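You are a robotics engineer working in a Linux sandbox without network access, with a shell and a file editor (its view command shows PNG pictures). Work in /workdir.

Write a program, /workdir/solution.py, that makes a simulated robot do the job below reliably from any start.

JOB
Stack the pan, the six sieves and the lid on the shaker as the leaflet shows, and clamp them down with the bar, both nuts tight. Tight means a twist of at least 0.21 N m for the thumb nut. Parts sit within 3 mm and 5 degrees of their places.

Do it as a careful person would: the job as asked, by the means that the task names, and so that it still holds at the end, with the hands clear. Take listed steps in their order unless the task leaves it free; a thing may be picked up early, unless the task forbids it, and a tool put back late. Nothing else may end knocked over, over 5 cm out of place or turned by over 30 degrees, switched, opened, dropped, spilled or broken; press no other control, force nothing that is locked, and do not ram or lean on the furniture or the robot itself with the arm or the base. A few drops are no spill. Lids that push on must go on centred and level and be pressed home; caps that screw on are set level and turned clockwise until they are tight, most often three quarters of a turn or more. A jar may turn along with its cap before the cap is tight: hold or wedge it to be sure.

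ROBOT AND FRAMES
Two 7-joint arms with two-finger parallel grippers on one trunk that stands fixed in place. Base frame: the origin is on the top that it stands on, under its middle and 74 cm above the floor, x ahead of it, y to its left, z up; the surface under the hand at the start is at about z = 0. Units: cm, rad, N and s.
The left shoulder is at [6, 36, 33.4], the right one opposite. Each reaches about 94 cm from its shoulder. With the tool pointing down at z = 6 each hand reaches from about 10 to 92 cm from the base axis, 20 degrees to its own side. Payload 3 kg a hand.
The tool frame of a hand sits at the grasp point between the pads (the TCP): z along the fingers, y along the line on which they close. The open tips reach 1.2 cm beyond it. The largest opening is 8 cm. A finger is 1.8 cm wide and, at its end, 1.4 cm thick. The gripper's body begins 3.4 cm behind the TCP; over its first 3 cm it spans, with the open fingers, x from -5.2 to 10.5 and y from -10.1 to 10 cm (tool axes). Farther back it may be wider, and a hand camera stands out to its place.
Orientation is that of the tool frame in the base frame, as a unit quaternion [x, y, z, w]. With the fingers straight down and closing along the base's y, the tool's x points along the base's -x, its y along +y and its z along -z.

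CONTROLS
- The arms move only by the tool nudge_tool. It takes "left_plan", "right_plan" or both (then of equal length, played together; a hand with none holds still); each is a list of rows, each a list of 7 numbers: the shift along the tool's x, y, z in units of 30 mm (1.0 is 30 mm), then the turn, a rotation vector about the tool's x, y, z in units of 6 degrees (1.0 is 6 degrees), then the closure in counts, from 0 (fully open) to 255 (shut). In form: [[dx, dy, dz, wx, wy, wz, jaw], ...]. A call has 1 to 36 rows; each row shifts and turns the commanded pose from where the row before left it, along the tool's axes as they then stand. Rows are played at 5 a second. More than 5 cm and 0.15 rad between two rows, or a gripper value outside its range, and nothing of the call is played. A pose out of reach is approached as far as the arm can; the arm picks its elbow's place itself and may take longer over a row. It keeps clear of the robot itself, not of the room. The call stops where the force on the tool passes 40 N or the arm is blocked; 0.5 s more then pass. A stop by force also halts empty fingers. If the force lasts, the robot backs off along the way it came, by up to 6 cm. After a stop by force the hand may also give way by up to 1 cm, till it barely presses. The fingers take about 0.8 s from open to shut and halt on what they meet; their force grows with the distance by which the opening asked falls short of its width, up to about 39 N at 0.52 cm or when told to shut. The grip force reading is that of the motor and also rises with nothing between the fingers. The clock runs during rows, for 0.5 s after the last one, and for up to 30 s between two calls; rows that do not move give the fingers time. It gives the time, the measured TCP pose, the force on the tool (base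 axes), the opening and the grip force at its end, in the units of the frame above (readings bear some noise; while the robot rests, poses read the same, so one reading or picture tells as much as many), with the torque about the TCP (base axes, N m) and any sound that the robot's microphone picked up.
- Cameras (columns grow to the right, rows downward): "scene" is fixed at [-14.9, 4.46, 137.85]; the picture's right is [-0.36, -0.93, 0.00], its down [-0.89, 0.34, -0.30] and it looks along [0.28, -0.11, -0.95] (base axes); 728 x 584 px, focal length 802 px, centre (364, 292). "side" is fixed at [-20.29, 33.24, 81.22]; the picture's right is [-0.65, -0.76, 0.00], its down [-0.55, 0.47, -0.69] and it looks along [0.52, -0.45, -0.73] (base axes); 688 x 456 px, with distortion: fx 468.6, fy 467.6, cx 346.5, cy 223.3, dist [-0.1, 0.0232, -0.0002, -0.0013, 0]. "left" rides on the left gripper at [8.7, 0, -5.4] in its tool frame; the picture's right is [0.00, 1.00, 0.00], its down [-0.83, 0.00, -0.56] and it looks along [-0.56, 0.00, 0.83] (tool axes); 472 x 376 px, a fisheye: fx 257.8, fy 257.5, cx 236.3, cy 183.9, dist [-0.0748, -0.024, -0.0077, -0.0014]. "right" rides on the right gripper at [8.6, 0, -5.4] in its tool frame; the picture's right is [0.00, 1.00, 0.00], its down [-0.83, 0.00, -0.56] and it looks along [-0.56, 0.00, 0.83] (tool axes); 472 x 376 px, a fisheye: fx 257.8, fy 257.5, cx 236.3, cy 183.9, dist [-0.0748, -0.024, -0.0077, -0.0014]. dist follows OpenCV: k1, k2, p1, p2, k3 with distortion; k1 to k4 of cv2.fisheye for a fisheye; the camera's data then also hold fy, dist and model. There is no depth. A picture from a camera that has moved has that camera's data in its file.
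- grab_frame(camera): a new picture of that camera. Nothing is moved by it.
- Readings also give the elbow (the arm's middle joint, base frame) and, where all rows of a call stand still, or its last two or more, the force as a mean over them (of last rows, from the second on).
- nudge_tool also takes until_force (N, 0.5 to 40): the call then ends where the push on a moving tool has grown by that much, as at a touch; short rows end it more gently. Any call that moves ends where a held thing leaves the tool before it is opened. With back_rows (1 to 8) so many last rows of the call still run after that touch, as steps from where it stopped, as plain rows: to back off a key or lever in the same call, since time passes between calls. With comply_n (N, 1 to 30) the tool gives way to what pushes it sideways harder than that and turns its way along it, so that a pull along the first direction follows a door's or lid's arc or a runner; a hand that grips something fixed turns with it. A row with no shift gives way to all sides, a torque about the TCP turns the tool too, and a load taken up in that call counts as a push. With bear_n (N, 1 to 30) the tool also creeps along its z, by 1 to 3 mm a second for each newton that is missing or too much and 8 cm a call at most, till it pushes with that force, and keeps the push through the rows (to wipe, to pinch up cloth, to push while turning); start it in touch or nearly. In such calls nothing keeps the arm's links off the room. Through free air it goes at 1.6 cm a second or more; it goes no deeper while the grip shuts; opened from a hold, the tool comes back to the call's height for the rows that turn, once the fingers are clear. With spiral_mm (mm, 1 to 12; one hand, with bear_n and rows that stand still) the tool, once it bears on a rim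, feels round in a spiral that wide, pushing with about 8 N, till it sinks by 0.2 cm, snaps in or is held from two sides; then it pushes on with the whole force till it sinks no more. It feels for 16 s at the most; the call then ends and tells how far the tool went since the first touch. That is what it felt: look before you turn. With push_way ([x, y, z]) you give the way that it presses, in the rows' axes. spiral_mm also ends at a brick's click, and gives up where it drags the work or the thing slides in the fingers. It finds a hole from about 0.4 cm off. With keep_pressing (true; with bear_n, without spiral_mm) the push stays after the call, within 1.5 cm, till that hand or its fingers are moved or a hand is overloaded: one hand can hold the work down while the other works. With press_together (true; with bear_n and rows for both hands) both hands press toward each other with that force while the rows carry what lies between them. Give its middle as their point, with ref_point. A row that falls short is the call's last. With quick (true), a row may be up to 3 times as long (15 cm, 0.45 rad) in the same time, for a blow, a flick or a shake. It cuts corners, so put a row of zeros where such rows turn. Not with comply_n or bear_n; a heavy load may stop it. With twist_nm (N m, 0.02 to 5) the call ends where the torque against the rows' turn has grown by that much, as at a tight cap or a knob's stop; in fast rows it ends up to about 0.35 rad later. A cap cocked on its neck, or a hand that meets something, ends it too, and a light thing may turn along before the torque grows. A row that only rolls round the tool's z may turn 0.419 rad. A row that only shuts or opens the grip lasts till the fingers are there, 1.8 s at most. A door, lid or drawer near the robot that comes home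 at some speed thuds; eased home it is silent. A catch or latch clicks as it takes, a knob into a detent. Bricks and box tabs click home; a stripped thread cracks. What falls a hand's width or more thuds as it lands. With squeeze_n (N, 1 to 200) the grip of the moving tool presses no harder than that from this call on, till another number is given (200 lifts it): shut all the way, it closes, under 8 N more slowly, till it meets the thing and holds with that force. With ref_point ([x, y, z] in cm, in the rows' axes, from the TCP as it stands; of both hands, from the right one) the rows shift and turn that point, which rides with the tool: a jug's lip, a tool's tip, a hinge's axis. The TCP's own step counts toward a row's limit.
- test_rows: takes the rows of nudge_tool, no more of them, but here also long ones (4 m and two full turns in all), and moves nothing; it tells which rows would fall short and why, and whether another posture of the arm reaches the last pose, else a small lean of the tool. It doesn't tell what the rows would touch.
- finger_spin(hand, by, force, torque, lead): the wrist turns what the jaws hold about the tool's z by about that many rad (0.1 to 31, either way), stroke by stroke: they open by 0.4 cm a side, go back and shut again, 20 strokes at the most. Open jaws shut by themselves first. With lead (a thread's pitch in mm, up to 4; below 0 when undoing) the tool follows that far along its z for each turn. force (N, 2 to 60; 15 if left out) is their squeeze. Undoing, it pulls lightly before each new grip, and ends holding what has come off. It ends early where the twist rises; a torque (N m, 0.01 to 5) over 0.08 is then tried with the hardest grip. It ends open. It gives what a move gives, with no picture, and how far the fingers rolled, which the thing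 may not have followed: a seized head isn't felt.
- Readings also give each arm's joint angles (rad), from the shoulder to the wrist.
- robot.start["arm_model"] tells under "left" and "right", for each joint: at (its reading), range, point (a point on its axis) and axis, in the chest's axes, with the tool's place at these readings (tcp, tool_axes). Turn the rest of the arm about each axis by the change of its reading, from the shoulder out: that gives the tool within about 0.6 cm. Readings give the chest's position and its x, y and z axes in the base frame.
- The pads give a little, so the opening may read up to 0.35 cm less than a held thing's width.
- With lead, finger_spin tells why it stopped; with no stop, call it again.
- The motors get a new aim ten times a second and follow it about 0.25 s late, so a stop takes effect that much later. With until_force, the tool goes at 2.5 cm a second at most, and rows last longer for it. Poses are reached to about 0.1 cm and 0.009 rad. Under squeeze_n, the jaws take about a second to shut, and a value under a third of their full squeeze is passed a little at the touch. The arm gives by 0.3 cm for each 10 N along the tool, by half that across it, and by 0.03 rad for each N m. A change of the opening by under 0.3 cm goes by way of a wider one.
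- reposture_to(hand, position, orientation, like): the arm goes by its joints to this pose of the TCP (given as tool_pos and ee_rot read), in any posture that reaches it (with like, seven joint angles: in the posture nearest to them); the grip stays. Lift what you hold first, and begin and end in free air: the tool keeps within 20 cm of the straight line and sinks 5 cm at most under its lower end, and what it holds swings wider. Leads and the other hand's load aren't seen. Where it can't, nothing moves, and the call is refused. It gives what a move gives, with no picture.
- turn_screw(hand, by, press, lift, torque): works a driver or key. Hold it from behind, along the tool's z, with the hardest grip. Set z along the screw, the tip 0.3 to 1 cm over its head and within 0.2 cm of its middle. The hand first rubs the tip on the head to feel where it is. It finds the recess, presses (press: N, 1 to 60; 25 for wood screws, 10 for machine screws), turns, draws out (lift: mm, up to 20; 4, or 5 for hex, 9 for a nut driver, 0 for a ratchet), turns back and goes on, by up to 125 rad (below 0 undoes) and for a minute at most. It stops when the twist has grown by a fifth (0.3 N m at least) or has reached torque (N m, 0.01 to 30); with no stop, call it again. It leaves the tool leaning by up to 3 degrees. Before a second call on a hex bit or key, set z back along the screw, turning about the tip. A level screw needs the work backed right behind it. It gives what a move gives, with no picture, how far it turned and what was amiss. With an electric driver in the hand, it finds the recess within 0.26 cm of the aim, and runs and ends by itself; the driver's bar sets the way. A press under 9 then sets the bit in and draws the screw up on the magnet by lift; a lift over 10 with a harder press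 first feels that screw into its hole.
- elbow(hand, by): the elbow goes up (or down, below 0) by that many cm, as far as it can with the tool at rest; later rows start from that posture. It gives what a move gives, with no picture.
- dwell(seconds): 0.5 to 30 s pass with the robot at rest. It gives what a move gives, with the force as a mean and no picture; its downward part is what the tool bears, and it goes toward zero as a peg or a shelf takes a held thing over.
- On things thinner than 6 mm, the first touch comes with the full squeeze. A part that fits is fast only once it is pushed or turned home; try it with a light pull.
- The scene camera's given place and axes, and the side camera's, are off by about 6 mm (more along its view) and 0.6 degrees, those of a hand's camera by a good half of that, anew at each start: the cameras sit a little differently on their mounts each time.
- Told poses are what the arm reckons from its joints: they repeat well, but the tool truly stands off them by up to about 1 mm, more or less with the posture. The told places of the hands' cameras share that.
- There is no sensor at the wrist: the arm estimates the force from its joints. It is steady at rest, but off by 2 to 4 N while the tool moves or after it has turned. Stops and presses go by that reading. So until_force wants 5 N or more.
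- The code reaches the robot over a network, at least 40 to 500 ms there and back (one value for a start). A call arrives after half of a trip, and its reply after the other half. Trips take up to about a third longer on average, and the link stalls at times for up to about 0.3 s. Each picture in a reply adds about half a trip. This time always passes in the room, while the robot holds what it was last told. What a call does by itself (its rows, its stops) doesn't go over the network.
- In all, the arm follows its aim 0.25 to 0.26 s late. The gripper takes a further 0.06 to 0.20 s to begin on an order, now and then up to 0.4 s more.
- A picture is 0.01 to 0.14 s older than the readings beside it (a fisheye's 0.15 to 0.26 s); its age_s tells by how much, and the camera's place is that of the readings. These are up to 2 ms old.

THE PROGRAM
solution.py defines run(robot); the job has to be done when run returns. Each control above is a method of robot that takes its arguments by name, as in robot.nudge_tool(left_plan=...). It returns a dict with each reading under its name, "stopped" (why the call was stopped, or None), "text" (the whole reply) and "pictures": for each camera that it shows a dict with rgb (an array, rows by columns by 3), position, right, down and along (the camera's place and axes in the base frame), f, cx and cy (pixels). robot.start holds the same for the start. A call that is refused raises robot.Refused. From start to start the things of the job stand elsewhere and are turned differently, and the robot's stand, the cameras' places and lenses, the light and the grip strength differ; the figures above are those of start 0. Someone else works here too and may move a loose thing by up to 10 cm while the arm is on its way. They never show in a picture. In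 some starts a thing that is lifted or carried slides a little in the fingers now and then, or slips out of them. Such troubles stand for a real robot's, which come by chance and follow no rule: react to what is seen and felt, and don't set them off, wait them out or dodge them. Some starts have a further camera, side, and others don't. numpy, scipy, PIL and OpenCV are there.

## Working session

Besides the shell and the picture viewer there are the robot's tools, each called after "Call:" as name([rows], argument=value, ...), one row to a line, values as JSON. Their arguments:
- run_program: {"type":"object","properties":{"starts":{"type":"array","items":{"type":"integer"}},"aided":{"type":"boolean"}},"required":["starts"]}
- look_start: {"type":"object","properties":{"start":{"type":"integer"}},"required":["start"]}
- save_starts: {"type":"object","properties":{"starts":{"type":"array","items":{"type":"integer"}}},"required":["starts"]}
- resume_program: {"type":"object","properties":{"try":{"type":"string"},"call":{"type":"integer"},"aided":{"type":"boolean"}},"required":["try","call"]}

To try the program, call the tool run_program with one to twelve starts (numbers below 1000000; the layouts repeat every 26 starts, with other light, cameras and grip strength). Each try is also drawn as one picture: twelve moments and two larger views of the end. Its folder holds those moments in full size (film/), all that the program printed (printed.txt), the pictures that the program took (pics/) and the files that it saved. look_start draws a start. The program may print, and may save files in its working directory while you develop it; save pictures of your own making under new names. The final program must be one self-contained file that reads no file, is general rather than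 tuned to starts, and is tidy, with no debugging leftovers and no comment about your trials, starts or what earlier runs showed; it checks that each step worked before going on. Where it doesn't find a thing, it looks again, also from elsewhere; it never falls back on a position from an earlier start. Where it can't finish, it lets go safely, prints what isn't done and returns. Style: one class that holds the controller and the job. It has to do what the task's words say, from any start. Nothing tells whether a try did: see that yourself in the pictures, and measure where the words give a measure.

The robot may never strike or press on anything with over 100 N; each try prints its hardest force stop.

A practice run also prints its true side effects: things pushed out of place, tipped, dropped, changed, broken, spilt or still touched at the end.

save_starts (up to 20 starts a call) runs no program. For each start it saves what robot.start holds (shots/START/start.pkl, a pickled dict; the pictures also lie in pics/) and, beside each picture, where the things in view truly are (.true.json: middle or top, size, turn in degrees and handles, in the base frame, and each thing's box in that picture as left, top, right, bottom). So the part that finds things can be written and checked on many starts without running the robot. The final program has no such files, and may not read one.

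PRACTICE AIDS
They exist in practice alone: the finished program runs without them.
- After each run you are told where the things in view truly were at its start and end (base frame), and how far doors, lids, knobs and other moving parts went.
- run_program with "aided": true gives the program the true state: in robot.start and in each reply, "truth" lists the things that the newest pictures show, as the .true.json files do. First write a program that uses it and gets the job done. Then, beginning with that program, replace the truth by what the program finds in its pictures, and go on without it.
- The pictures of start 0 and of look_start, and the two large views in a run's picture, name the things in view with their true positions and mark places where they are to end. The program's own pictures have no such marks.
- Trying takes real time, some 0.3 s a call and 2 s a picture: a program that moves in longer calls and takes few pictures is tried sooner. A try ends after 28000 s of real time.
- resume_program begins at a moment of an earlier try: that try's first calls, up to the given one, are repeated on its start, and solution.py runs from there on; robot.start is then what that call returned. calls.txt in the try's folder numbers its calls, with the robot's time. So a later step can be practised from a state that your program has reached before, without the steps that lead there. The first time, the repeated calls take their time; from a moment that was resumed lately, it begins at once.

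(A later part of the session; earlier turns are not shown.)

```bash
cd /workdir; cat src/b_things.py src/m_ctl.py
```

```text
# ---------------------------------------------------------------- the things

DISC_RADIUS = 2.95
RING_INNER, RING_OUTER, RING_TOP = 2.78, 3.44, 5.9
PLATE_HALF, PLATE_TOP = (4.7, 7.7), 5.55
BOX_HALF, BOX_TOP = (7.0, 8.5), 4.5
STUD_SPAN, STUD_TOP = 6.2, 24.0
BAR_HALF = np.array([7.7, 1.6, 0.6])
LEAFLET_LEAN = 0.515
HOVER = 31.0
HANDOVER = np.array([40.0, 0.0, 40.0])

# For each shape: its radius and height, its width where it is gripped, the height of the grip and the opening for it.
SHAPES = {
    "pan": dict(radius=2.95, height=2.7, width=5.9, grip=2.9, opening=7.7),
    "sieve": dict(radius=2.95, height=2.5, width=5.85, grip=2.1, opening=7.7),
    "lid": dict(radius=2.95, height=3.2, width=1.8, grip=2.8, opening=4.5),
    "nut": dict(radius=1.5, height=1.8, width=3.0, grip=1.6, opening=4.2),
    "bar": dict(radius=7.9, height=1.2, width=3.2, grip=1.45, opening=4.4),
    "rest": dict(radius=5.2, height=1.4),
    "tin": dict(radius=3.9, height=9.0),
}
SHAPES.update({"upturned pan": dict(SHAPES["pan"], grip=2.1), "upturned sieve": dict(SHAPES["sieve"], grip=1.9),
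               "upturned lid": dict(SHAPES["pan"], height=3.2), "upturned nut": dict(SHAPES["nut"], grip=1.35)})
UPRIGHT = ("pan", "sieve", "lid", "nut")
OTHER_SIDE = {shape: "upturned " + shape for shape in UPRIGHT}
OTHER_SIDE.update({other: shape for shape, other in OTHER_SIDE.items()})
LEANING_GRIP = {"pan": 2.3, "lid": 3.1}
SIEVES = ("purple", "blue", "green", "yellow", "orange", "red")
SEAT = dict(zip(("pan",) + SIEVES + ("lid", "bar", "nut"), (5.5, 7.7, 9.7, 11.7, 13.7, 15.7, 17.7, 19.6, 20.95, 22.9)))

# Leans (degrees), shifts along the thing and rolls (degrees) of grips: those that can seat it, and those that can lift it.
ANY_LEAN = (0, -7, 7, -15, 11, 15, -22, 22, -30, 30, -37, -45, -55)
GRIPS = {
    "disc": (((0, -45), (0,), (0,)), (ANY_LEAN, (0,), (0,))),
    "nut": (((0,), (0,), (0,)), (ANY_LEAN, (0,), (0,))),
    "bar": (((0, -15, 15), (0, 2, -2), (0,)), ((0, -15, 15, -30, 30, -45), np.linspace(-6.4, 6.4, 9), (0, -9, 9, -18, 18))),
}
# The shifts along a flat thing at which the shut fingers may press on it to drag it out of a corner.
DRAGS = {"nut": (0,), "bar": (3.5, -3.5)}
GRIP_LINES = ((28, 0, 0), (16, 0, 0), (14, 10, 0), (14, -10, 0), (8, 0, 0), (9, 9, 0.4), (9, -9, -0.4))
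AWKWARD = 7.5

# What is put on the shaker, in order: its name and its offset along the line of the rods.
STEPS = [(name, 0.0) for name in ("pan", *SIEVES, "lid", "bar")] + [("nut", STUD_SPAN), ("nut", -STUD_SPAN)]
# How far over its seat a part is clear of all that it could land on, and the level shifts that feel for the seat.
CLEAR = {"bar": 3.7, "nut": 1.8}
FEELERS = [(0, 0, 0)] + [radius * rot_z(angle)[:, 0] for radius, angles in ((0.2, (0, 180, 90, 270)), (0.38, range(45, 360, 90)))
                         for angle in np.radians(angles)]
SQUEEZE = 30
# A nut's pitch (mm), the least turn that runs it down, the height at which it is home, and the twist (N m) that is tight.
NUT_PITCH, NUT_RUN, NUT_OVERRUN, NUT_HOME, TIGHT = 1.25, 25.0, 45.0, 22.1, 0.21
# The turn of a stroke that tightens a nut, and the twists asked of one stroke after another.
STROKE, TWISTS = 0.7, (0.5, 0.5, 0.45, 0.4, 0.35, 0.3, 0.25)


def shape_of(name):
    return "sieve" if name in SIEVES else name


def held_as(shape, lean=0.0, shift=0.0):
    """A load: where a thing is in the tool's frame when the tool grips it leaning and shifted along its x."""
    axes = tool_axes(0.0, lean).T
    height = LEANING_GRIP.get(shape, SHAPES[shape]["grip"]) if lean else SHAPES[shape]["grip"]
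    return dict(shape=shape, at=-axes @ [shift, 0, height], axes=axes, lean=lean, shift=shift)


def tool_for(load, at, axes):
    """The tool's pose that has the load at this pose."""
    tool = axes @ load["axes"].T
    return at - tool @ load["at"], tool


def grip_pose(thing, grip):
    """The tool's pose for a grip on a thing, raised where the fingers would reach below the grip's floor."""
    point, axes = tool_for(grip["load"], thing["at"], thing["axes"] @ rot_z(grip["spin"]) @ rot_vec([grip["roll"], 0, 0]))
    lowest = point[2] - abs(axes[2]) @ (FINGER + [0, grip["opening"] / 2, 0])
    return point + max(grip["floor"] - lowest, 0) * UP, axes


def grip_goal(thing, grip):
    point, axes = grip_pose(thing, grip)
    return dict(grip, point=point, axes=axes)


def takes_hold(thing, goal):
    """Whether the jaws are level enough to come down beside a thing, and deep enough to hold it."""
    height = (goal["point"] - thing["at"]) @ thing["axes"][:, 2]
    return abs(goal["axes"][2, 1]) < 0.35 and height < SHAPES[thing["shape"]]["grip"] + 0.66


def middle_of(thing):
    """A thing's place ("at") is that of the middle of its underside."""
    return thing["at"] + thing["axes"][:, 2] * SHAPES[thing["shape"]]["height"] / 2


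def stands(thing):
    """Whether a round thing stands upright with all of its rim on the bench."""
    rim = thing["at"][2] + SHAPES[thing["shape"]]["radius"] * np.hypot(*thing["axes"][:2, 2])
    return thing["shape"] in UPRIGHT and rim < 0.5


def thing_solids(thing):
    shape, at, axes, middle = SHAPES[thing["shape"]], thing["at"], thing["axes"], middle_of(thing)
    if thing["shape"] == "bar":
        return [solid(middle, BAR_HALF, 0.0, axes)]
    if thing["shape"] == "rest":
        blocks = [solid(middle + x * axes[:, 0], (0.8, 2.7, 0.7), 0.0, axes) for x in (4, -4)]
        return blocks + [solid(at, (4, 1, 0.5), 0.0, axes)]
    if thing["shape"] == "tin":
        return [solid(at, (0, 0, shape["height"] - 2), shape["radius"])]
    return [solid(middle - 0.3 * UP, rounding=shape["radius"])]


def load_balls(load):
    """Balls that cover a held thing, whose place is given in the tool's frame."""
    if load["shape"] == "bar":
        return np.array([np.r_[middle_of(load) + x * load["axes"][:, 0], 1.8] for x in np.linspace(-6.3, 6.3, 6)])
    return np.array([np.r_[middle_of(load), SHAPES[load["shape"]]["radius"]]])


def shaker_solids(shaker):
    axes = rot_z(shaker[2])
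    rods = [solid(np.r_[shaker[:2], 14] + s * STUD_SPAN * axes[:, 1], (0, 0, STUD_TOP - 14.4), 0.5) for s in (1, -1)]
    return rods + [solid(np.r_[shaker[:2], 0], (*BOX_HALF, BOX_TOP), 0.0, axes),
                   solid(np.r_[shaker[:2], 0], (*PLATE_HALF, PLATE_TOP), 0.0, axes),
                   solid(np.r_[shaker[:2], 0], (1.0, 10.0, 0.8), 0.0, axes)]


def room_solids(shaker):
    """The walls behind and to the left of the bench that the shaker is bolted to, and the next workplace on it."""
    x, y = shaker[:2]
    return [solid((x + 139, 0, 0), (100, 300, 300)), solid((0, y + 158, 0), (300, 100, 300)),
            solid((x + 35, y - 103, 0), (50, 50, 10)), solid((x + 68, y - 125, 0), (50, 50, 28))]


def pole_solids():
    """The robot's camera pole with its foot and clamp."""
    return [solid((0, 0, 1), rounding=5.8), solid((0, 0, 5), rounding=4.0), solid((-2, 0, 9.3), (8.7, 2.4, 0.5), 0.5),
            solid((-9.5, 0, 60), (0, 0, 50), 2.5, rot_y(-0.149))]


def leaflet_solid(foot, yaw):
    """The leaflet, which leans back from the middle of its foot."""
    axes = rot_z(yaw) @ rot_y(LEAFLET_LEAN)
    return solid(np.r_[foot, 0] + axes @ [10, 0, 15.5], (10, 21.5, 15.5), 0.6, axes)

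class Stuck(Exception):
    """The job can't go on."""


class SieveStacker:
    """Drives the two arms and does the job."""

    def __init__(self, robot):
        self.robot = robot
        self.state = robot.start
        self.aim = {hand: self.pose(hand) for hand in HANDS}
        self.opening = {hand: 8.0 for hand in HANDS}
        self.held = {hand: None for hand in HANDS}
        self.things = []
        self.fixtures = pole_solids()
        self.mounts = {camera: np.zeros(6) for camera in (*HANDS, "scene")}
        self.shaker = None
        self.shaker_for = {}
        self.failed = []
        self.placed = []
        self.seats = {}
        self.working = None
        self.fell_at = None
        self.trail = {hand: [] for hand in HANDS}

    # ------------------------------------------------------------ readings

    def joints(self, hand):
        return np.array(self.state[hand + "_joint angles"], float)

    def pose(self, hand):
        return (np.array(self.state[hand + "_tool_pos"], float),
                Rotation.from_quat(self.state[hand + "_ee_rot"]).as_matrix())

    def width(self, hand):
        return self.state[hand + "_width"]

    def stopped_by(self, words):
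        return words in (self.state["stopped"] or "")

    # ------------------------------------------------------------ free room

    def obstacles(self, ignore=None, loose=True):
        """What the arms keep off, as solids; ignore is a thing, or "stack"."""
        solids = self.fixtures + [s for thing in self.things if loose and thing is not ignore for s in thing_solids(thing)]
        if self.placed and ignore != "stack":
            top = max(SEAT[name] for name in self.placed) + 3
            half = (1.5, STUD_SPAN if "bar" in self.placed else 1.5, top - 1.3)
            solids.append(solid(np.r_[self.shaker[:2], 0], half, 1.3, rot_z(self.shaker[2])))
        return solids

    def tool_balls(self, hand):
        """The hand, its fingers and what they hold."""
        load = self.held[hand]
        return np.r_[hand_balls(SHAPES[load["shape"]]["width"]), load_balls(load)] if load else hand_balls(self.opening[hand])

    def clearance(self, hand, q, solids, tool_balls, other_q=PARKED):
        """The room to spare in each of the postures q (..., 7); below zero the arm comes too near something."""
        centres, radii, link = arm_balls(hand, q, tool_balls)
        fingers = np.arange(len(link)) >= len(link) - len(tool_balls) + len(HAND_BALLS)
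        room = np.minimum(distance(centres, solids), np.where(fingers, np.inf, centres[..., 2]))
        room -= radii + np.where(fingers, FINGER_GAP, np.take(LINK_GAP, link))
        others, other_radii, _ = arm_balls(OTHER[hand], other_q, hand_balls(8))
        far, near = link >= 5, link < 2
        return np.minimum.reduce([
            room[..., link > 0].min(-1),
            ball_gaps(centres, radii, others, other_radii + OTHER_GAP),
            ball_gaps(centres[..., far, :], radii[far], centres[..., near, :], radii[near] + SELF_GAP),
            ball_gaps(centres[..., link >= 3, :], radii[link >= 3], FOOT_BALLS[:, :3], FOOT_BALLS[:, 3])])

    def approaches(self, goals, solids, tool_balls, lines=((0, 0, 0),)):
        """Ways to come in a straight line to one of the goals, roughly the best first.

        A goal is a dict with hand, point, axes and cost. A way adds the shift (back) and the turn to where that
        line begins, and the posture (top) there. Each of the lines to try is a rise, a level shift square to
        the jaws and a change of the lean.
        """
        choices = []
        balls = np.array([goal["point"] + tool_balls[:, :3] @ goal["axes"].T for goal in goals]).reshape(-1, len(tool_balls), 3)
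        off_feet = ball_gaps(balls, tool_balls[:, 3], FOOT_BALLS[:, :3], FOOT_BALLS[:, 3]) > 0
        for goal, room in zip(goals, (distance(balls, solids) - tool_balls[:, 3]).min(1) * off_feet):
            if room > FINGER_GAP:
                q = postures(goal["hand"], goal["point"], goal["axes"])
                q = q[np.argsort(strain(q))[:60:3]]
                setbacks = sum(2 * (abs(q - top).max(1) < 1.0) for hand, top in self.failed if hand == goal["hand"])
                choices += [(cost, goal, row) for cost, row in zip(strain(q) + goal["cost"] + 2 / (0.3 + room) + setbacks, q)]
        choices.sort(key=lambda choice: choice[0])
        for first in range(0, min(len(choices), 1800), 60):
            ways = []
            for hand in HANDS:
                batch = [choice for choice in choices[first:first + 60] if choice[1]["hand"] == hand]
                q = np.reshape([choice[2] for choice in batch], (-1, 7))
                left = np.flatnonzero(self.clearance(hand, q, solids, tool_balls) > 0)
                for rank, (rise, aside, lean) in enumerate(lines):
                    if not len(left):
                        break
                    jaws = np.array([batch[k][1]["axes"][:, 1] for k in left])
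                    back, turn = rise * UP + aside * np.cross(jaws, UP), -lean * jaws
                    path = follow(hand, q[left], back, turn, steps=int(np.linalg.norm(back[0]) / 2.5) + 1)
                    room = self.clearance(hand, path, solids, tool_balls).min(0)
                    good = (room > 0) & within_limits(path).all(0) & within_limits(path[-1], at_rest=True)
                    for k in np.flatnonzero(good):
                        cost, goal, _ = batch[left[k]]
                        cost += (strain(path[:, k]).max() / 2 + 0.2 * rank + 0.3 / (0.5 + room[k])
                                 + 0.05 * abs(path[-1, k] - self.joints(hand)).sum())
                        ways.append(dict(goal, back=back[k], turn=turn[k], top=path[-1, k], cost=cost))
                    left = left[~good]
            yield from sorted(ways, key=lambda way: way["cost"])

    def line_is_free(self, hand, point, axes, ignore=None):
        start, start_axes = self.aim[hand]
        path = follow(hand, self.joints(hand)[None], point - start, turn_between(start_axes, axes))
        room = self.clearance(hand, path, self.obstacles(ignore), hand_balls(self.opening[hand] or self.width(hand)))
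        return room.min() > -0.25

    def route(self, hand, goal, ceiling):
        """Postures that lead the arm to the goal along free straight lines in its joints, or None.

        The tool keeps under the ceiling, and a load is kept roughly upright.
        """
        solids, tool_balls = self.obstacles() + [solid((0, 0, -10), (300, 300, 0), 10 + ROUTE_FLOOR)], self.tool_balls(hand)
        nodes = ends = np.array([self.joints(hand), goal])

        def room(q):
            return self.clearance(hand, q, solids, tool_balls, self.joints(OTHER[hand]))

        def upright(q):
            tcp, axes = tool_pose(hand, q)
            return (axes[..., 2, 2] < steepest) & (tcp[..., 2] < ceiling)

        end_room, (end_tcp, end_axes) = np.minimum(room(ends) - 0.2, ROUTE_GAP), tool_pose(hand, ends)
        steepest = max(-0.2 if self.held[hand] else 0.5, *(end_axes[:, 2, 2] + 0.15))
        vias = [[swing, lean, 0, bend, 0, np.pi - lean - bend + tip, ends[:, 6].mean()]
                for swing in np.linspace(-1.5, 1.5, 7) for lean, bend, tip in ((-0.2, 1.9, 0), (0.3, 1.3, 0), (-0.8, 2.1, 0.3))]
        for shift in ((0, 0, 12), (10, 0, 10), (8, 8, 8), (8, -8, 8)):
            vias += list(follow(hand, ends, shift, steps=3)[-1])
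        vias, tested, chance = np.array(vias + self.trail[hand][-6:]), {}, np.random.default_rng(len(self.failed))
        for spread in (0.25, 0.4, 0.6, 0.6):
            nodes = np.r_[nodes, vias[within_limits(vias, at_rest=True) & upright(vias) & (room(vias) > ROUTE_GAP)][:50]]
            lengths = np.linalg.norm((nodes[:, None] - nodes) * [1, 1, 1, 1, 0.5, 0.5, 0.1], axis=2) + 0.5
            for _ in range(50):
                for (a, b), free in tested.items():
                    lengths[a, b] = lengths[b, a] = lengths[a, b] * free
                reach, before = dijkstra(lengths, indices=1, return_predecessors=True)
                if np.isinf(reach[0]):
                    break
                stops = [0]
                while stops[-1] != 1:
                    stops.append(before[stops[-1]])
                for a, b in zip(stops, stops[1:]):
                    if (a, b) not in tested:
                        path = np.linspace(nodes[a], nodes[b], int(abs(nodes[a] - nodes[b]).max() / 0.06) + 2)
                        away = np.linalg.norm(tool_pose(hand, path)[0][:, None] - end_tcp, axis=2)
                        spare = np.minimum((end_room + np.maximum(away - 10, 0) / 10).min(1), ROUTE_GAP)
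                        tested[a, b] = upright(path[1:]).all() and (room(path) > spare).all()
                    if not tested[a, b]:
                        break
                else:
                    return nodes[stops[1:]]
            share = np.clip(chance.uniform(-0.5, 1.5, (400, 1)), 0, 1)
            vias = ends[0] + share * (ends[1] - ends[0]) + chance.normal(0, spread, (400, 7))
        return None

    # ------------------------------------------------------------ moves

    def take_reply(self, hand, reply):
        self.state = reply
        if self.held[hand] and (self.stopped_by("left the tool") or self.width(hand) < 0.5):
            print(f"The {self.held[hand]['shape']} slipped out of the {hand} hand.")
            self.held[hand], self.fell_at = None, self.pose(hand)[0]

    def nudge(self, hand, rows, **options):
        jaw = 255 if self.opening[hand] == 0 else round(255 * (1 - self.opening[hand] / 8))
        plan = [[float(v) for v in row] + [jaw] for row in rows]
        self.take_reply(hand, self.robot.nudge_tool(**{hand + "_plan": plan}, **options))

    def slide(self, hand, point, axes=None, step=3.5, turn_step=0.12, **options):
        """Moves the tool in a straight line; tells whether it got there."""
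        start, start_axes = self.aim[hand]
        axes = start_axes if axes is None else axes
        shift, turn = point - start, turn_between(start_axes, axes)
        count = int(min(35, max(np.linalg.norm(shift) / step, np.linalg.norm(turn) / turn_step))) + 1
        passed = rot_vec(np.outer(np.arange(count) / count, turn)) @ start_axes
        self.nudge(hand, np.c_[shift @ passed / 3, turn @ passed / np.radians(6)] / count, **options)
        now, now_axes = self.pose(hand)
        there = (not self.state["stopped"] and np.linalg.norm(now - point) < 0.6
                 and np.linalg.norm(turn_between(now_axes, axes)) < 0.05)
        self.aim[hand] = (np.array(point, float), axes) if there else (now, now_axes)
        return there

    def set_opening(self, hand, opening, **options):
        self.opening[hand] = opening
        self.nudge(hand, np.zeros((1, 6)), **options)

    def swing(self, hand, q, halvings=2):
        """Moves the arm by its joints to a posture close by, in shorter steps where the robot refuses."""
        point, axes = tool_pose(hand, q)
        try:
            self.take_reply(hand, self.robot.reposture_to(hand=hand, position=point.tolist(), like=q.tolist(),
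                                                          orientation=Rotation.from_matrix(axes).as_quat().tolist()))
        except self.robot.Refused:
            return halvings > 0 and all(self.swing(hand, stop, halvings - 1) for stop in ((self.joints(hand) + q) / 2, q))
        there = not self.state["stopped"] and np.linalg.norm(self.pose(hand)[0] - point) < 0.6
        self.aim[hand] = (point, axes) if there else self.pose(hand)
        return there and abs(self.joints(hand) - q).max() < 0.45

    def travel(self, hand, goal):
        """Takes the arm through free air to a posture; tells whether it got there."""
        stops = self.route(hand, goal, 42) if self.held[hand] else None
        if stops is None:
            stops = self.route(hand, goal, np.inf)
        for stop in () if stops is None else stops:
            start = self.joints(hand)
            self.trail[hand].append(start)
            count = int((abs(stop - start) / [1.1, 1.1, 1.1, 1.1, 1.4, 1.4, 3.0]).max()) + 1
            if not all(self.swing(hand, q) for q in np.linspace(start, stop, count + 1)[1:]):
                return False
        return stops is not None
```

```bash
cd /workdir; cat src/n_plan.py; cat dev/d16.py dev/lay.py
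```

```text
    def park(self, hand):
        return any(abs(self.joints(hand) - PARKED).max() < 0.2 or self.travel(hand, PARKED) for _ in range(2))

    def reach(self, ways):
        """Takes an arm to the top of the first of the ways that it can get to, and returns that way."""
        loads, known = dict(self.held), len(self.failed)
        for way in islice(ways, 40):
            hand = way["hand"]
            if any(failed == hand and abs(top - way["top"]).max() < 0.3 for failed, top in self.failed[known:]):
                continue
            there = self.park(OTHER[hand]) and self.travel(hand, way["top"])
            if self.held[hand] is not loads[hand]:
                return None
            if there:
                return way
            self.failed.append((hand, way["top"]))
            if len(self.failed) > known + 6:
                break
        return None

    # ------------------------------------------------------------ choosing views, grips and spots

    def view_ways(self, target, heights, hands, yaws):
        """Ways to a pose from which a hand's camera looks aslant at a target."""
        goals = []
        for hand, height, yaw, slant in product(hands, heights, np.radians(yaws), (0.6, 0.9, 0.3)):
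            point = np.r_[target[:2], height] - (slant * (height + 5.4 - target[2]) - 8.7) * rot_z(yaw)[:, 0]
            cost = height / 10 + 4 * abs(slant - 0.7) + 0.5 * (hand != self.working)
            goals.append(dict(hand=hand, point=point, axes=tool_axes(yaw), cost=cost))
        return self.approaches(goals, self.obstacles(), hand_balls(8))

    def seat_place(self, hand, name, offset=0.0):
        """Where a part's underside belongs, as that arm reckons it."""
        shaker = self.shaker_for.get(hand, self.shaker)
        return np.r_[shaker[:2], SEAT[name]] + offset * rot_z(shaker[2])[:, 1]

    def seat_ways(self, hand, name, load, offset=0.0):
        """Ways to bring a load down on its seat on the shaker; offset is along the line of the rods."""
        at, goals = self.seat_place(hand, name, offset), []
        for yaw in np.radians((90, -90) if name == "bar" else (54, 126, -54, -126, 0, 180)):
            point, axes = tool_for(load, at, rot_z(self.shaker[2] + yaw))
            goals.append(dict(hand=hand, point=point, axes=axes, cost=0.0, yaw=self.shaker[2] + yaw))
        balls = hand_balls(SHAPES[load["shape"]]["width"] + 1.2)
        return self.approaches(goals, self.obstacles("stack"), balls, [(HOVER - goals[0]["point"][2], 0, 0)])

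    def seat_cost(self, hand, name, load, offset):
        """How well this hand could seat a part gripped so; None where it can't."""
        key = (hand, name, load["lean"], load["shift"], offset)
        if key not in self.seats:
            way = next(self.seat_ways(hand, name, load, offset), None)
            self.seats[key] = way and way["cost"]
        return self.seats[key]

    def grip_ways(self, thing, name, offset, direct):
        """Ways to grip a thing: so that it can go directly on to its seat, or else anyhow."""
        shape = thing["shape"]
        leans, shifts, rolls = GRIPS[shape if shape in GRIPS else "disc"][not direct]
        spins = (0, 180) if shape == "bar" else range(0, 360, 15 if direct else 10)
        opening, goals = SHAPES[shape]["opening"], []
        for hand, lean, shift, roll in product(HANDS, np.radians(leans), shifts, np.radians(rolls)):
            load = held_as(shape, lean, shift)
            onward = self.seat_cost(hand, name, load, offset) if direct else 0.0
            if onward is not None:
                cost = onward + 2.5 * abs(lean) + 0.3 * abs(shift) + 0.5 * (hand != self.working)
                grip = dict(hand=hand, cost=cost, load=load, roll=roll, floor=0.05, opening=opening, direct=direct)
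                goals += [grip_goal(thing, dict(grip, spin=spin)) for spin in np.radians(spins)]
        goals = [dict(goal, cost=goal["cost"] + 8 * abs(goal["axes"][2, 1])) for goal in goals if takes_hold(thing, goal)]
        return self.approaches(goals, self.obstacles(thing), hand_balls(opening), GRIP_LINES)

    def drag_ways(self, thing, name, offset):
        """Ways to press the shut fingers on a flat thing and to pull it along the bench to where it can be gripped."""
        shape, solids, body, goals = thing["shape"], self.obstacles(thing), load_balls(thing), []
        if shape not in DRAGS or thing["at"][2] > 0.35:
            return
        for hand, lean, shift, spin in product(HANDS, (0, -0.25, 0.25, -0.5, 0.5), DRAGS[shape], np.radians(range(0, 360, 15))):
            load = held_as(shape, lean)
            load["at"] -= shift * load["axes"] @ rot_z(-spin)[:, 0]
            goals.append(grip_goal(thing, dict(hand=hand, cost=5 * abs(lean), load=load, spin=spin, roll=0, opening=0,
                                               floor=SHAPES[shape]["height"])))
        ways = list(islice(self.approaches(goals, solids, hand_balls(0), GRIP_LINES), 60))
        for direct, length, yaw in product((True, False) if ways else (), (7, 14, 21), np.radians(range(0, 360, 10))):
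            pull = length * rot_z(yaw)[:, 0]
            room = (distance(body[:, :3] + np.linspace(0, 1, 12)[:, None, None] * pull, solids) - body[:, 3]).min(1)
            if (room.min() > min(room[0], 0.5) - 0.05 and room[-1] > 2
                    and next(self.grip_ways(dict(thing, at=thing["at"] + pull), name, offset, direct), None)):
                for way in ways:
                    hand = way["hand"]
                    path = follow(hand, follow(hand, way["top"][None], -way["back"], -way["turn"])[-1], pull)
                    if within_limits(path).all() and self.clearance(hand, path, solids, hand_balls(0)).min() > 0:
                        yield dict(way, pull=pull)
                        break

    def pick_ways(self, thing, name, offset):
        """An awkward direct grip gives way to lifting the thing to a better spot; where grips fail, it is dragged."""
        drags = self.drag_ways(thing, name, offset)
        if thing["misses"] > 2:
            yield from islice(drags, 2)
        first = list(islice(self.grip_ways(thing, name, offset, True), 4))
        easy = [way for way in first if way["cost"] < AWKWARD or thing.get("shifted")]
        yield from chain(easy, islice(self.grip_ways(thing, name, offset, False), 4), first[len(easy):], drags)

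    def spot_ways(self, hand, name=None, offset=0.0):
        """Ways to set the load down on a free spot; with a name, one from which it can be taken on to that seat."""
        load, solids = self.held[hand], self.obstacles()
        spots = at_height(np.mgrid[-10:20:4, -40:44:4].reshape(2, -1).T + self.shaker[:2], 0.0)
        free = np.minimum(distance(spots + 2 * UP, solids), 12)
        reach = np.array([np.linalg.norm(spots[:, :2] - SHOULDER[h][:2], axis=1) for h in HANDS])
        awkward = (np.maximum(38 - reach, 0) + np.maximum(reach - 70, 0)).sum(0)
        for k in np.argsort(awkward / 2 - free)[:25]:
            if free[k] < SHAPES[load["shape"]]["radius"] + 2:
                continue
            goals = []
            for yaw in np.radians(np.arange(0, 360, 30)):
                point, axes = tool_for(load, spots[k], rot_z(yaw))
                goals.append(dict(hand=hand, point=point, axes=axes, cost=0.0, at=spots[k], yaw=yaw))
            for way in islice(self.approaches(goals, solids, hand_balls(SHAPES[load["shape"]]["opening"]), GRIP_LINES[:2]), 1):
                there = dict(shape=load["shape"], at=spots[k], axes=rot_z(way["yaw"] * (load["shape"] == "bar")))
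                if name is None or next(self.grip_ways(there, name, offset, True), None):
                    yield dict(way, thing=there)

from mc import *
i=int(sys.argv[1]); name=sys.argv[2]
T=truth(i); lf=[t for t in T if t['name']=='leaflet']; sh=np.array(SHK[i],float)
J=stacker(sh,np.r_[np.array(lf[0]['centre'][:2])-[10.3,0],0]); print(sh,lf[0])
T=[dict(t,misses=0) for t in true_list(T) if t['name'] in ('nut','rest')]; print([(t['name'],t['at']) for t in T])
J.placed=['pan',*SIEVES,'lid','bar']
for t in T:
    if t['name']==name:
        J.things=[t]; W=list(islice(J.grip_ways(t,name,0,False),3)); print(t['at'],[(w['hand'],round(w['cost'],1),np.degrees([w['load']['lean'],w['spin']]),w['back']) for w in W], next(J.drag_ways(t,name,6.2),None) is not None)
t=[t for t in T if t['name']==name][0]; J.things=[t]; S=J.obstacles(t); res=[]; tb=hand_balls(4.2)
for hand,lean,spin in product(HANDS,(*ANY_LEAN,37,45),range(0,360,10)):
    g=grip_goal(t,dict(load=held_as('nut',np.radians(lean)),spin=np.radians(spin),roll=0,floor=.05,opening=4.2)); q=postures(hand,g['point'],g['axes'])
    if not len(q): continue
    c,r,l=arm_balls(hand,q,tb); o,orr,ol=arm_balls(OTHER[hand],PARKED,hand_balls(8)); far,near=l>=5,l<2
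    room=J.clearance(hand,q,S,tb); k=room.argmax()
    res.append((room[k].round(2),hand,lean,spin,q[k],'other',ball_gaps(c,r,o,orr)[k].round(1),'self',ball_gaps(c[:,far],r[far],c[:,near],r[near])[k].round(1),'foot',ball_gaps(c[:,l>=3],r[l>=3],FOOT_BALLS[:,:3],FOOT_BALLS[:,3])[k].round(1),'strain',strain(q[k]).round(1)))
for h in HANDS:
    for r in sorted([r for r in res if r[1]==h],key=lambda r:-r[0])[:10]: print(*r)
from mc import *
def trial(i):
    T=truth(i); lf=[t for t in T if t['name']=='leaflet']
    sh=np.array(SHK[i],float)
    J=stacker(sh,np.r_[np.array(lf[0]['centre'][:2])-[10.3,0],0] if lf else np.r_[sh+[20.6,0],0])
    T=[t for t in json.load(open(glob.glob(f'/workdir/shots/{i}/pics/*scene*.true.json')[0]))['things']]+T
    seen=[]
    for t in true_list(T):
        if t['shape']=='tin': t['axes']=np.eye(3)
        if not any(u['name']==t['name'] and (t['name']!='nut' or np.linalg.norm(u['at']-t['at'])<2) for u in seen): seen.append(dict(t,votes={},blur=.1,sightings=5,misses=0,reads=0))
    J.things=seen; out=[]
    for name,off in STEPS:
        t=[t for t in J.things if t['name']==name]
        if not t: out.append(name+':?'); J.placed.append(name); continue
        t=t[0]; w=next(J.pick_ways(t,name,off),None)
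        out.append(name+':'+('NONE' if w is None else 'drag' if 'pull' in w else ('' if w['direct'] else 'i')+f"{w['cost']:.0f}"))
        J.forget(t); J.placed.append(name)
    return i,out
if __name__=='__main__':
    from multiprocessing import Pool
    with Pool(2) as p:
        for i,o in p.map(trial,range(26),1): print(i,*o)
```

```bash
cd /workdir; cat src/o_look.py
```

```text
    # ------------------------------------------------------------ looking

    def picture(self, camera):
        """A new view from a camera, with the solids that may block it."""
        view = remounted(as_view(self.robot.grab_frame(camera=camera)["pictures"][camera]), self.mounts[camera])
        view["arms"] = [solid((6, y, 0), (0, 0, 12), 8.0) for y in (36, -36)]
        for hand in HANDS:
            centres, radii, _ = arm_balls(hand, self.joints(hand), self.tool_balls(hand))
            view["arms"] += [solid(centre, rounding=radius) for centre, radius in zip(centres, radii)]
        return view

    def look(self, camera):
        view = self.picture(camera)
        self.note(view)
        return view

    def note(self, view):
        """Brings the list of things up to date with a view."""
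        screens = view["arms"] + self.obstacles(loose=False)
        by_hand = view["model"] == "fisheye"

        def blur(at):
            return np.linalg.norm(at - view["origin"]) ** 2 / (100 * view["origin"][2]) if by_hand else 0.6

        def shows(at):
            return (at[0] > -3 and blur(at) < 1.3 and sight_room(view, at, screens) > 0
                    and distance(at * [1, 1, 0], self.fixtures) > 0.8)

        unseen = list(self.things)
        for found in spot_things(view, shows):
            thing = next((old for old in unseen if same_thing(old, found)), None)
            if thing is None:
                thing = dict(found, votes={}, blur=np.inf, sightings=0, reads=0, misses=0)
                self.things.append(thing)
            unseen = [old for old in unseen if old is not thing]
            doubt = blur(found["at"])
            if doubt < 1.3 * thing["blur"] or np.linalg.norm((found["at"] - thing["at"])[:2]) > 2 * doubt + 0.5:
                thing.update(shape=found["shape"], at=found["at"], axes=same_way(found["axes"], thing["axes"]), blur=doubt)
            thing["sightings"] += 1 + by_hand
            name_thing(thing, *(band_vote(view, found) if found["shape"] in ("sieve", "pan") and by_hand else (None, 0.0)))
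        for thing in unseen:
            radius = min(SHAPES[thing["shape"]]["radius"], 5)
            rim = thing["at"] + (radius + 1) * rot_z(np.arange(6.0))[:, :, 0]
            if (by_hand and thing["shape"] in EDGES and blur(thing["at"]) < 0.55 and in_picture(view, rim).all()
                    and sight_room(view, thing["at"] + 1.5 * UP, screens) > radius + 0.5
                    and fit_level(view, thing, 0.45, 0.15)["match"] < 0.5):
                self.forget(thing)

    def knows(self, thing):
        return any(other is thing for other in self.things)

    def forget(self, thing):
        self.things = [other for other in self.things if other is not thing]

    def ring_views(self):
        """Views that may show the shaker: the scene camera's, then those of the hands as they sweep the bench from on high."""
        for hand in HANDS:
            self.park(hand)
        yield self.picture("scene")
        for swing, hand in product((0.0, 0.5, -0.5), HANDS):
            if self.travel(hand, PARKED + swing * np.eye(7)[0]):
                yield self.picture(hand)
            self.park(hand)

    def locate_shaker(self):
        """Finds the shaker and the leaflet, measures the shaker with both hands, and notes what lies about."""
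        for view in self.ring_views():
            contrast, ring = find_ring(view)
            if contrast < 0.3:
                continue
            self.shaker, self.things = np.r_[ring, 0.0], []
            foot, _ = find_leaflet(view, self.shaker)
            self.set_fixtures(foot)
            self.note(view)
            views = [seen for hand in HANDS for seen in self.calibrate_hand(hand, foot)]
            if self.shaker_for:
                break
        else:
            raise Stuck("the shaker was not found")
        shift, self.things = np.r_[self.shaker[:2] - ring, 0], []
        self.set_fixtures(foot + shift)
        if view["model"] != "fisheye":
            self.mounts["scene"][:3] = shift @ view["axes"]
            self.note(remounted(view, self.mounts["scene"]))
        for view in views:
            self.note(view)

    def set_fixtures(self, leaflet):
        self.fixtures = (pole_solids() + shaker_solids(self.shaker) + room_solids(self.shaker)
                         + [leaflet_solid(leaflet[:2], leaflet[2])])

    def calibrate_hand(self, hand, leaflet):
        """Looks at the shaker from all sides and then from between its rods; returns the views, put right."""
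        views, start, doubt = [], self.shaker, 0.2 if self.shaker_for else 1.5
        self.working = hand
        for yaw in range(0, 360, 90):
            if self.reach(self.view_ways(np.r_[self.shaker[:2], RING_TOP], (32, 40), [hand], (yaw, yaw - 30, yaw + 30))):
                views.append(self.picture(hand))
        place, mount, matched = calibrate(views, start, doubt)
        if matched >= 2 or (matched and self.shaker_for):
            if not self.shaker_for:
                self.shaker = place
                self.set_fixtures(leaflet)
            self.shaker_for[hand] = place
            way = self.reach(chain(*(self.seat_ways(hand, "pan", held_as("pan", lean)) for lean in (0, -np.pi / 4))))
            if way:
                self.opening[hand] = 7.0
                for height in (12, 4.5):
                    self.slide(hand, way["point"] + height * UP)
                    views.append(self.picture(hand))
                self.slide(hand, way["point"] + way["back"])
                self.shaker_for[hand], mount, _ = calibrate(views, start, doubt)
            self.mounts[hand] = mount
        return [remounted(view, self.mounts[hand]) for view in views]

    def look_at(self, target, heights, yaws=range(0, 360, 30)):
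        way = self.reach(self.view_ways(target, heights, HANDS, yaws))
        return way and self.look(way["hand"])

    def searches(self):
        """Looks from ever more places, pausing after each."""
        yield
        yield from self.read_bands()
        for hand in HANDS:
            self.park(hand)
        for camera in ("scene", *HANDS):
            self.look(camera)
        yield
        yield from self.read_bands()
        for y, x in product((-15, 15, -40, 40), (-18, 0, 22)):
            self.look_at(np.r_[self.shaker[:2] + (x, y), 0], (30, 40))
            yield
            yield from self.read_bands()

    def read_bands(self):
        """Looks closely at each sieve or pan that has no name yet, pausing after each look."""
        for thing, sides in product(list(self.things), ((0, 360), (0, 180), (180, 360))):
            if thing["name"] is None and thing["reads"] < 5 and self.knows(thing):
                thing["reads"] += 1
                self.look_at(thing["at"], (13, 18, 26, 36), range(*sides, 30))
                yield

    def overviews(self, site):
        for hand in HANDS:
            self.park(hand)
        yield self.look("scene")
        yield self.look_at(site * [1, 1, 0], (30, 40))

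    def find_fallen(self, name, site):
        """Looks for a round part that fell at a site; returns it if it doesn't stand upright on the bench."""
        shape, known = shape_of(name), [dict(thing) for thing in self.things]
        taken = [np.r_[self.shaker[:2], RING_TOP]] + [thing["at"] + 2 * UP for thing in known]
        for high in filter(None, self.overviews(site)):
            for centre in spot_fallen(high, shape, site, taken)[:4]:
                taken.append(centre)
                close = [self.look_at(centre, (13, 18, 26), range(yaw, yaw + 120, 30)) for yaw in (0, 120, 240)]
                if close.count(None) > 1:
                    continue
                fit = fit_fallen([high, *filter(None, close)], shape, centre)
                if not stands(fit) and fit["match"] > 0.39 and distance(middle_of(fit), self.obstacles(loose=False)) > 0.6:
                    self.things = known
                    return dict(fit, name=name, fallen=True)
                was, now = (any(thing["name"] in (name, None) and same_thing(thing, fit) for thing in things)
                            for things in (known, self.things))
                if now and not was:
                    return None
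        return None

    def find(self, name):
        for _ in self.searches():
            found = [thing for thing in self.things if thing["name"] == name and thing["misses"] < 6]
            if found:
                return max(found, key=lambda thing: min(thing["sightings"], 6) - 2 * thing["misses"])
        raise Stuck(f"the {name} was not found within reach")
```

```bash
cd /workdir; cat src/p_job.py
```

```text
    # ------------------------------------------------------------ picking up and setting down

    def examine(self, hand, thing):
        """Measures a thing from close by; tells whether it is there, and what it was taken for."""
        name, view = thing["name"], self.look(hand)
        if not self.knows(thing) or thing["name"] != name:
            return False
        fit = fit_bar(view, thing) if name == "bar" else fit_level(view, thing, 0.6)
        if fit["match"] < 0.3:
            self.forget(thing)
            return False
        thing.update(at=fit["at"], axes=fit["axes"])
        return True

    def grip(self, hand, thing, way):
        """From close above a thing: goes down and shuts the fingers on it; tells whether they hold it properly."""
        point, axes = grip_pose(thing, way)
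        if not (self.slide(hand, *back_along(way, point, axes, 3.5)) and self.slide(hand, point, axes, step=0.5, until_force=10)):
            return False
        self.set_opening(hand, 0, squeeze_n=SQUEEZE)
        if abs(self.width(hand) + 0.1 - SHAPES[thing["shape"]]["width"]) > 0.4:
            self.set_opening(hand, SHAPES[thing["shape"]]["opening"])
            return False
        tcp, axes = self.pose(hand)
        self.held[hand] = dict(way["load"], at=(thing["at"] - tcp) @ axes * [1, 0, 1], thing=thing)
        return True

    def drag(self, hand, thing, way):
        """From close above a thing: presses on its top, pulls it along and comes back a little higher."""
        point, axes = grip_pose(thing, way)
        self.slide(hand, *back_along(way, point, axes, 2))
        self.slide(hand, point - UP, axes, step=0.15, until_force=6)
        self.slide(hand, self.aim[hand][0] + way["pull"], step=0.55, bear_n=8)
        thing.update(at=thing["at"] + (self.pose(hand)[0] - point) * [1, 1, 0], misses=0, shifted=True)
        self.slide(hand, self.pose(hand)[0] + 1.5 * UP)
        self.slide(hand, point + 1.5 * UP)

    def take(self, thing, way):
        """From the top of a way: looks at the thing, grips it and lifts it; tells whether the hand then holds it."""
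        hand, name = way["hand"], thing["name"]
        top = self.aim[hand]
        self.working, self.opening[hand] = hand, way["opening"]

        def in_reach(back):
            point, axes = grip_pose(thing, way)
            return (self.knows(thing) and thing["name"] == name and np.linalg.norm(point - way["point"]) < 3
                    and np.linalg.norm(turn_between(axes, way["axes"])) < 0.3
                    and self.line_is_free(hand, *back_along(way, point, axes, back), thing))

        if np.linalg.norm(way["back"]) > 10:
            self.look(hand)
        if in_reach(7):
            low = back_along(way, *grip_pose(thing, way), 7)
            if self.slide(hand, *low) and self.examine(hand, thing) and in_reach(0):
                low = back_along(way, *grip_pose(thing, way), 7)
                if "pull" in way:
                    self.drag(hand, thing, way)
                elif self.grip(hand, thing, way):
                    self.forget(thing)
                else:
                    self.failed.append((hand, way["top"]))
                self.slide(hand, *low, step=2)
            self.slide(hand, *top)
        return self.held[hand] is not None

    def check_load(self, hand, view):
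        self.held[hand].update(fit_load(view, self.held[hand], *self.pose(hand)))

    def let_go(self, hand, opening):
        self.held[hand] = None
        self.set_opening(hand, opening)

    def set_aside(self, hand, name=None, offset=0.0):
        """Sets the load down on a free spot of the bench."""
        for _ in range(4):
            load = self.held[hand]
            way = load and self.reach(chain(self.spot_ways(hand, name, offset), self.spot_ways(hand)))
            if not way:
                continue
            self.check_load(hand, self.look(hand))
            point, axes = tool_for(load, way["at"], rot_z(way["yaw"]))
            if distance(way["at"] + 2 * UP, self.obstacles()) < SHAPES[load["shape"]]["radius"] + 1:
                continue
            top = self.aim[hand]
            self.slide(hand, point + 4.5 * UP, axes)
            self.slide(hand, point + 1.2 * UP, step=0.5, until_force=10)
            self.slide(hand, point - 0.8 * UP, step=0.15, until_force=8)
            if self.held[hand]:
                self.let_go(hand, SHAPES[load["shape"]]["opening"])
                if load["thing"].get("fallen"):
                    self.fell_at = way["at"]
                else:
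                    self.things.append(dict(load["thing"], **way["thing"], shifted=True, misses=0))
            self.slide(hand, *top)

    def turn_over(self, giver):
        """Hands the load to the other hand, which grips it from its other side."""
        load, taker = self.held[giver], OTHER[giver]
        shape, facing = OTHER_SIDE[load["shape"]], rot_vec([np.pi / 2 * MIRROR[giver][0], 0, 0])
        poses = [tool_for(load, HANDOVER, facing @ rot_z(spin)) for spin in np.radians(range(0, 360, 45))]
        goals = [dict(hand=giver, point=point, axes=axes, cost=0.0) for point, axes in poses]
        if not self.reach(self.approaches(goals, self.obstacles(), self.tool_balls(giver))):
            return
        tcp, tool = self.pose(giver)
        axes = tool @ load["axes"] @ rot_vec([np.pi, 0, 0])
        thing = dict(load["thing"], shape=shape, axes=axes, at=tcp + tool @ load["at"] - SHAPES[shape]["height"] * axes[:, 2])
        grip, back = dict(hand=taker, cost=0.0, load=held_as(shape), roll=0, floor=0, opening=SHAPES[shape]["opening"]), 12 * axes[:, 2]
        goals = [grip_goal(dict(thing, at=thing["at"] + back), dict(grip, spin=spin)) for spin in (np.pi / 2, -np.pi / 2)]
        for way in islice(self.approaches(goals, self.obstacles(), hand_balls(8)), 4):
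            if self.travel(taker, way["top"]):
                self.set_opening(taker, way["opening"])
                if self.grip(taker, thing, dict(way, back=back)):
                    self.let_go(giver, SHAPES[load["shape"]]["opening"])
                self.slide(taker, way["point"], step=2)
                break

    def recover(self, name):
        """After a fall: a round part that lies aslant, raised or upside down is set upright on the bench."""
        for _ in range(5):
            site, self.fell_at = self.fell_at, None
            thing = site is not None and name != "bar" and self.find_fallen(name, site)
            if not thing:
                return
            self.things.append(thing)
            way, self.fell_at = self.reach(self.grip_ways(thing, name, 0.0, False)), thing["at"]
            self.forget(thing)
            if not way:
                continue
            hand, top = way["hand"], self.aim[way["hand"]]
            self.opening[hand] = way["opening"]
            if not self.grip(hand, thing, way):
                self.failed.append((hand, way["top"]))
            self.slide(hand, *back_along(way, way["point"], way["axes"], 7), step=2)
            self.slide(hand, *top)
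            if self.held[hand] and thing["shape"] not in UPRIGHT:
                self.turn_over(hand)
            for hand in HANDS:
                self.set_aside(hand)

    def fetch(self, name, offset):
        """Picks a part up so that it can go on to its seat, shifting it first where needed; returns the hand."""
        for _ in range(12):
            self.recover(name)
            thing = self.find(name)
            way = self.reach(self.pick_ways(thing, name, offset))
            if not way:
                thing["misses"] += 2
                self.look_at(thing["at"], (18, 26, 36))
            elif not self.take(thing, way):
                thing["misses"] += 1
            elif way["direct"]:
                return way["hand"]
            else:
                self.set_aside(way["hand"], name, offset)
        raise Stuck(f"the {name} could not be picked up")

    # ------------------------------------------------------------ seating

    def aim_at_seat(self, hand, name, offset, view):
        """The seat's place: between the shaker's axis and the middle of what lies below, where that shows."""
        at = self.seat_place(hand, name, offset)
        if name in ("bar", "nut") or self.held[hand]["lean"]:
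            return at
        below = as_shaker(self.shaker_for.get(hand, self.shaker))
        if self.placed:
            below = dict(shape=shape_of(self.placed[-1]), at=self.seat_place(hand, self.placed[-1]), axes=np.eye(3))
        fit = fit_level(view, below, 0.3)
        return at + (fit["match"] > 0.4) * (fit["at"] - at) * [0.6, 0.6, 0]

    def feel_for_seat(self, hand, point, clear):
        """Lowers the load till it touches, and where that is too high, round about; tells whether it sank home."""
        heights = []

        def touch(shift):
            self.slide(hand, point + shift + clear * UP, step=1.0)
            if self.held[hand]:
                self.slide(hand, point + shift - UP, step=0.15, until_force=8)
            return self.pose(hand)[0][2] - point[2]

        for shift in FEELERS:
            heights.append(touch(shift))
            if not self.held[hand]:
                return False
            if heights[-1] < max(0.16, max(heights) - 0.3):
                return True
            clear = max(heights) + 0.6
            self.slide(hand, point + shift + clear * UP)
            if np.ptp(heights) > 0.3:
                break
        touch(FEELERS[np.argmin(heights) if np.ptp(heights) > 0.3 else 0])
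        return False

    def inspect_seat(self, hand, name, at, yaw):
        """From above a seat: the part as it lies there, or None, and how far off it is; up to 1 is good."""
        view = self.picture(hand)
        part = dict(shape=shape_of(name), at=at, axes=rot_z(yaw * (name == "bar")))
        lifts = twist_grid(np.eye(6)[:3], (1.2, 0.15), (1.2, 0.15), (0.6, 0.3)) + [0, 0, 0.6, 0, 0, 0]
        fits = [fit_pose([view], guess, np.diag([0.2, 0.2, 0.15, 0.04, 0.04, 0.02]))
                for guess in (fit_level(view, part, 0.3), search_pose(view, part, lifts))]
        fit = fits[1] if fits[1]["match"] > fits[0]["match"] + 0.05 else fits[0]
        if fit["match"] < 0.3:
            return None, np.inf
        off, tilt = fit["at"] - at, np.arccos(min(fit["axes"][2, 2], 1))
        return fit, max(np.hypot(*off[:2]) / 0.35, off[2] / 0.25, tilt / 0.055)

    def seat(self, hand, name, offset):
        """Takes the load to the shaker and seats it; tells whether it sits right, or else is to be fetched anew."""
        load = self.held[hand]
        way = self.reach(self.seat_ways(hand, name, load, offset))
        if not way:
            return False
        top, over, clear = self.aim[hand], way["point"] + min(7, way["back"][2]) * UP, CLEAR.get(name, 1.3)
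        for attempt in range(4):
            at, sank, fast = self.seat_place(hand, name, offset), False, False
            self.slide(hand, over)
            if self.held[hand]:
                view = self.picture(hand)
                self.check_load(hand, view)
                at = self.aim_at_seat(hand, name, offset, view)
                point, axes = tool_for(self.held[hand], at, rot_z(way["yaw"]))
                self.slide(hand, point + clear * UP, axes)
                sank = self.feel_for_seat(hand, point, clear)
            if name == "nut" and self.held[hand]:
                fast = self.screw_down(hand, NUT_HOME + SHAPES[name]["grip"])
            self.let_go(hand, SHAPES[load["shape"]]["width"] + 1.2)
            self.slide(hand, self.aim[hand][0] * [1, 1, 0] + over * UP, step=1.5)
            self.slide(hand, over, way["axes"])
            part, fault = self.inspect_seat(hand, name, at, way["yaw"])
            seated = fast if name == "nut" else fault < (1.7 if sank else 1.0)
            if seated or part is None:
                self.fell_at = None if seated else at
                self.slide(hand, *top)
                return seated
            again = dict(way, load=held_as(load["shape"], load["lean"], load["shift"]), spin=way["yaw"],
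                         roll=0, floor=0, opening=0)
            if attempt == 3 or not self.grip(hand, dict(load["thing"], at=part["at"], axes=np.eye(3)), again):
                break
            self.slide(hand, self.aim[hand][0] + (clear + 0.5) * UP, step=0.3, until_force=15)
            if self.state["stopped"] and self.held[hand]:
                self.let_go(hand, SHAPES[load["shape"]]["width"] + 1.2)
                break
        self.slide(hand, self.aim[hand][0] * [1, 1, 0] + over * UP)
        self.slide(hand, *top)
        raise Stuck(f"the {name} does not sit right on the shaker")

    # ------------------------------------------------------------ the nuts

    def spin(self, hand, by, **options):
        """Spins a nut with the fingers and rolls the open hand back; returns the turn and whether the nut resisted."""
        wrist, axes = self.joints(hand)[6], self.aim[hand][1]
        self.state = self.robot.finger_spin(hand=hand, by=by, force=15, lead=np.sign(by) * NUT_PITCH, **options)
        turn, resisted = abs(self.state["fingers rolled"]), self.stopped_by("torque")
        point, rolled = self.aim[hand] = self.pose(hand)
        self.let_go(hand, SHAPES["nut"]["opening"])
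        self.slide(hand, point, rolled @ rot_z((wrist - self.joints(hand)[6]) * MIRROR[hand][6] / 2))
        self.slide(hand, point, axes)
        return turn, resisted

    def screw_down(self, hand, height):
        """Runs a nut down till the tool is at that height; tells whether it is tight. One that jams is undone."""
        turned = 0.0
        for _ in range(6):
            turn, resisted = self.spin(hand, 20, torque=0.3)
            turned += turn
            if resisted and turned < NUT_RUN:
                self.spin(hand, -turned - 4)
                break
            if (resisted or turned > NUT_OVERRUN) and self.wring(hand, height) > TIGHT:
                return True
        return False

    def wring(self, hand, height):
        """Turns a nut with the hardest grip, asking less of each stroke; returns the twist that it withstood."""
        point, axes = np.r_[self.aim[hand][0][:2], height], self.aim[hand][1]
        if not within_limits(follow(hand, self.joints(hand)[None], (0, 0, 0), STROKE * axes[:, 2])).all():
            axes = axes @ rot_z(-STROKE)
        for twist in TWISTS:
            self.slide(hand, point, axes)
            self.set_opening(hand, 0, squeeze_n=200)
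            gripped = abs(self.width(hand) - SHAPES["nut"]["width"]) < 0.4
            rode_over = gripped and self.slide(hand, point, axes @ rot_z(STROKE), turn_step=0.05, twist_nm=twist)
            withstood = self.stopped_by("torque")
            self.set_opening(hand, SHAPES["nut"]["opening"])
            if not rode_over:
                return twist * withstood
        return 0.0

    # ------------------------------------------------------------ the job

    def install(self, name, offset):
        for _ in range(6):
            hand = self.fetch(name, offset)
            if self.seat(hand, name, offset):
                self.placed.append(name)
                return
            self.set_aside(hand, name, offset)
        raise Stuck(f"the {name} could not be brought to its seat")

    def run(self):
        try:
            self.locate_shaker()
            for name, offset in STEPS:
                self.install(name, offset)
            print("The stack is built and clamped.")
        except (Stuck, self.robot.Refused) as trouble:
            print(f"Stopped: {trouble}. Not done: {', '.join(name for name, _ in STEPS[len(self.placed):])}.")
        for hand in HANDS:
            self.set_aside(hand)
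            self.park(hand)


def run(robot):
    SieveStacker(robot).run()
```

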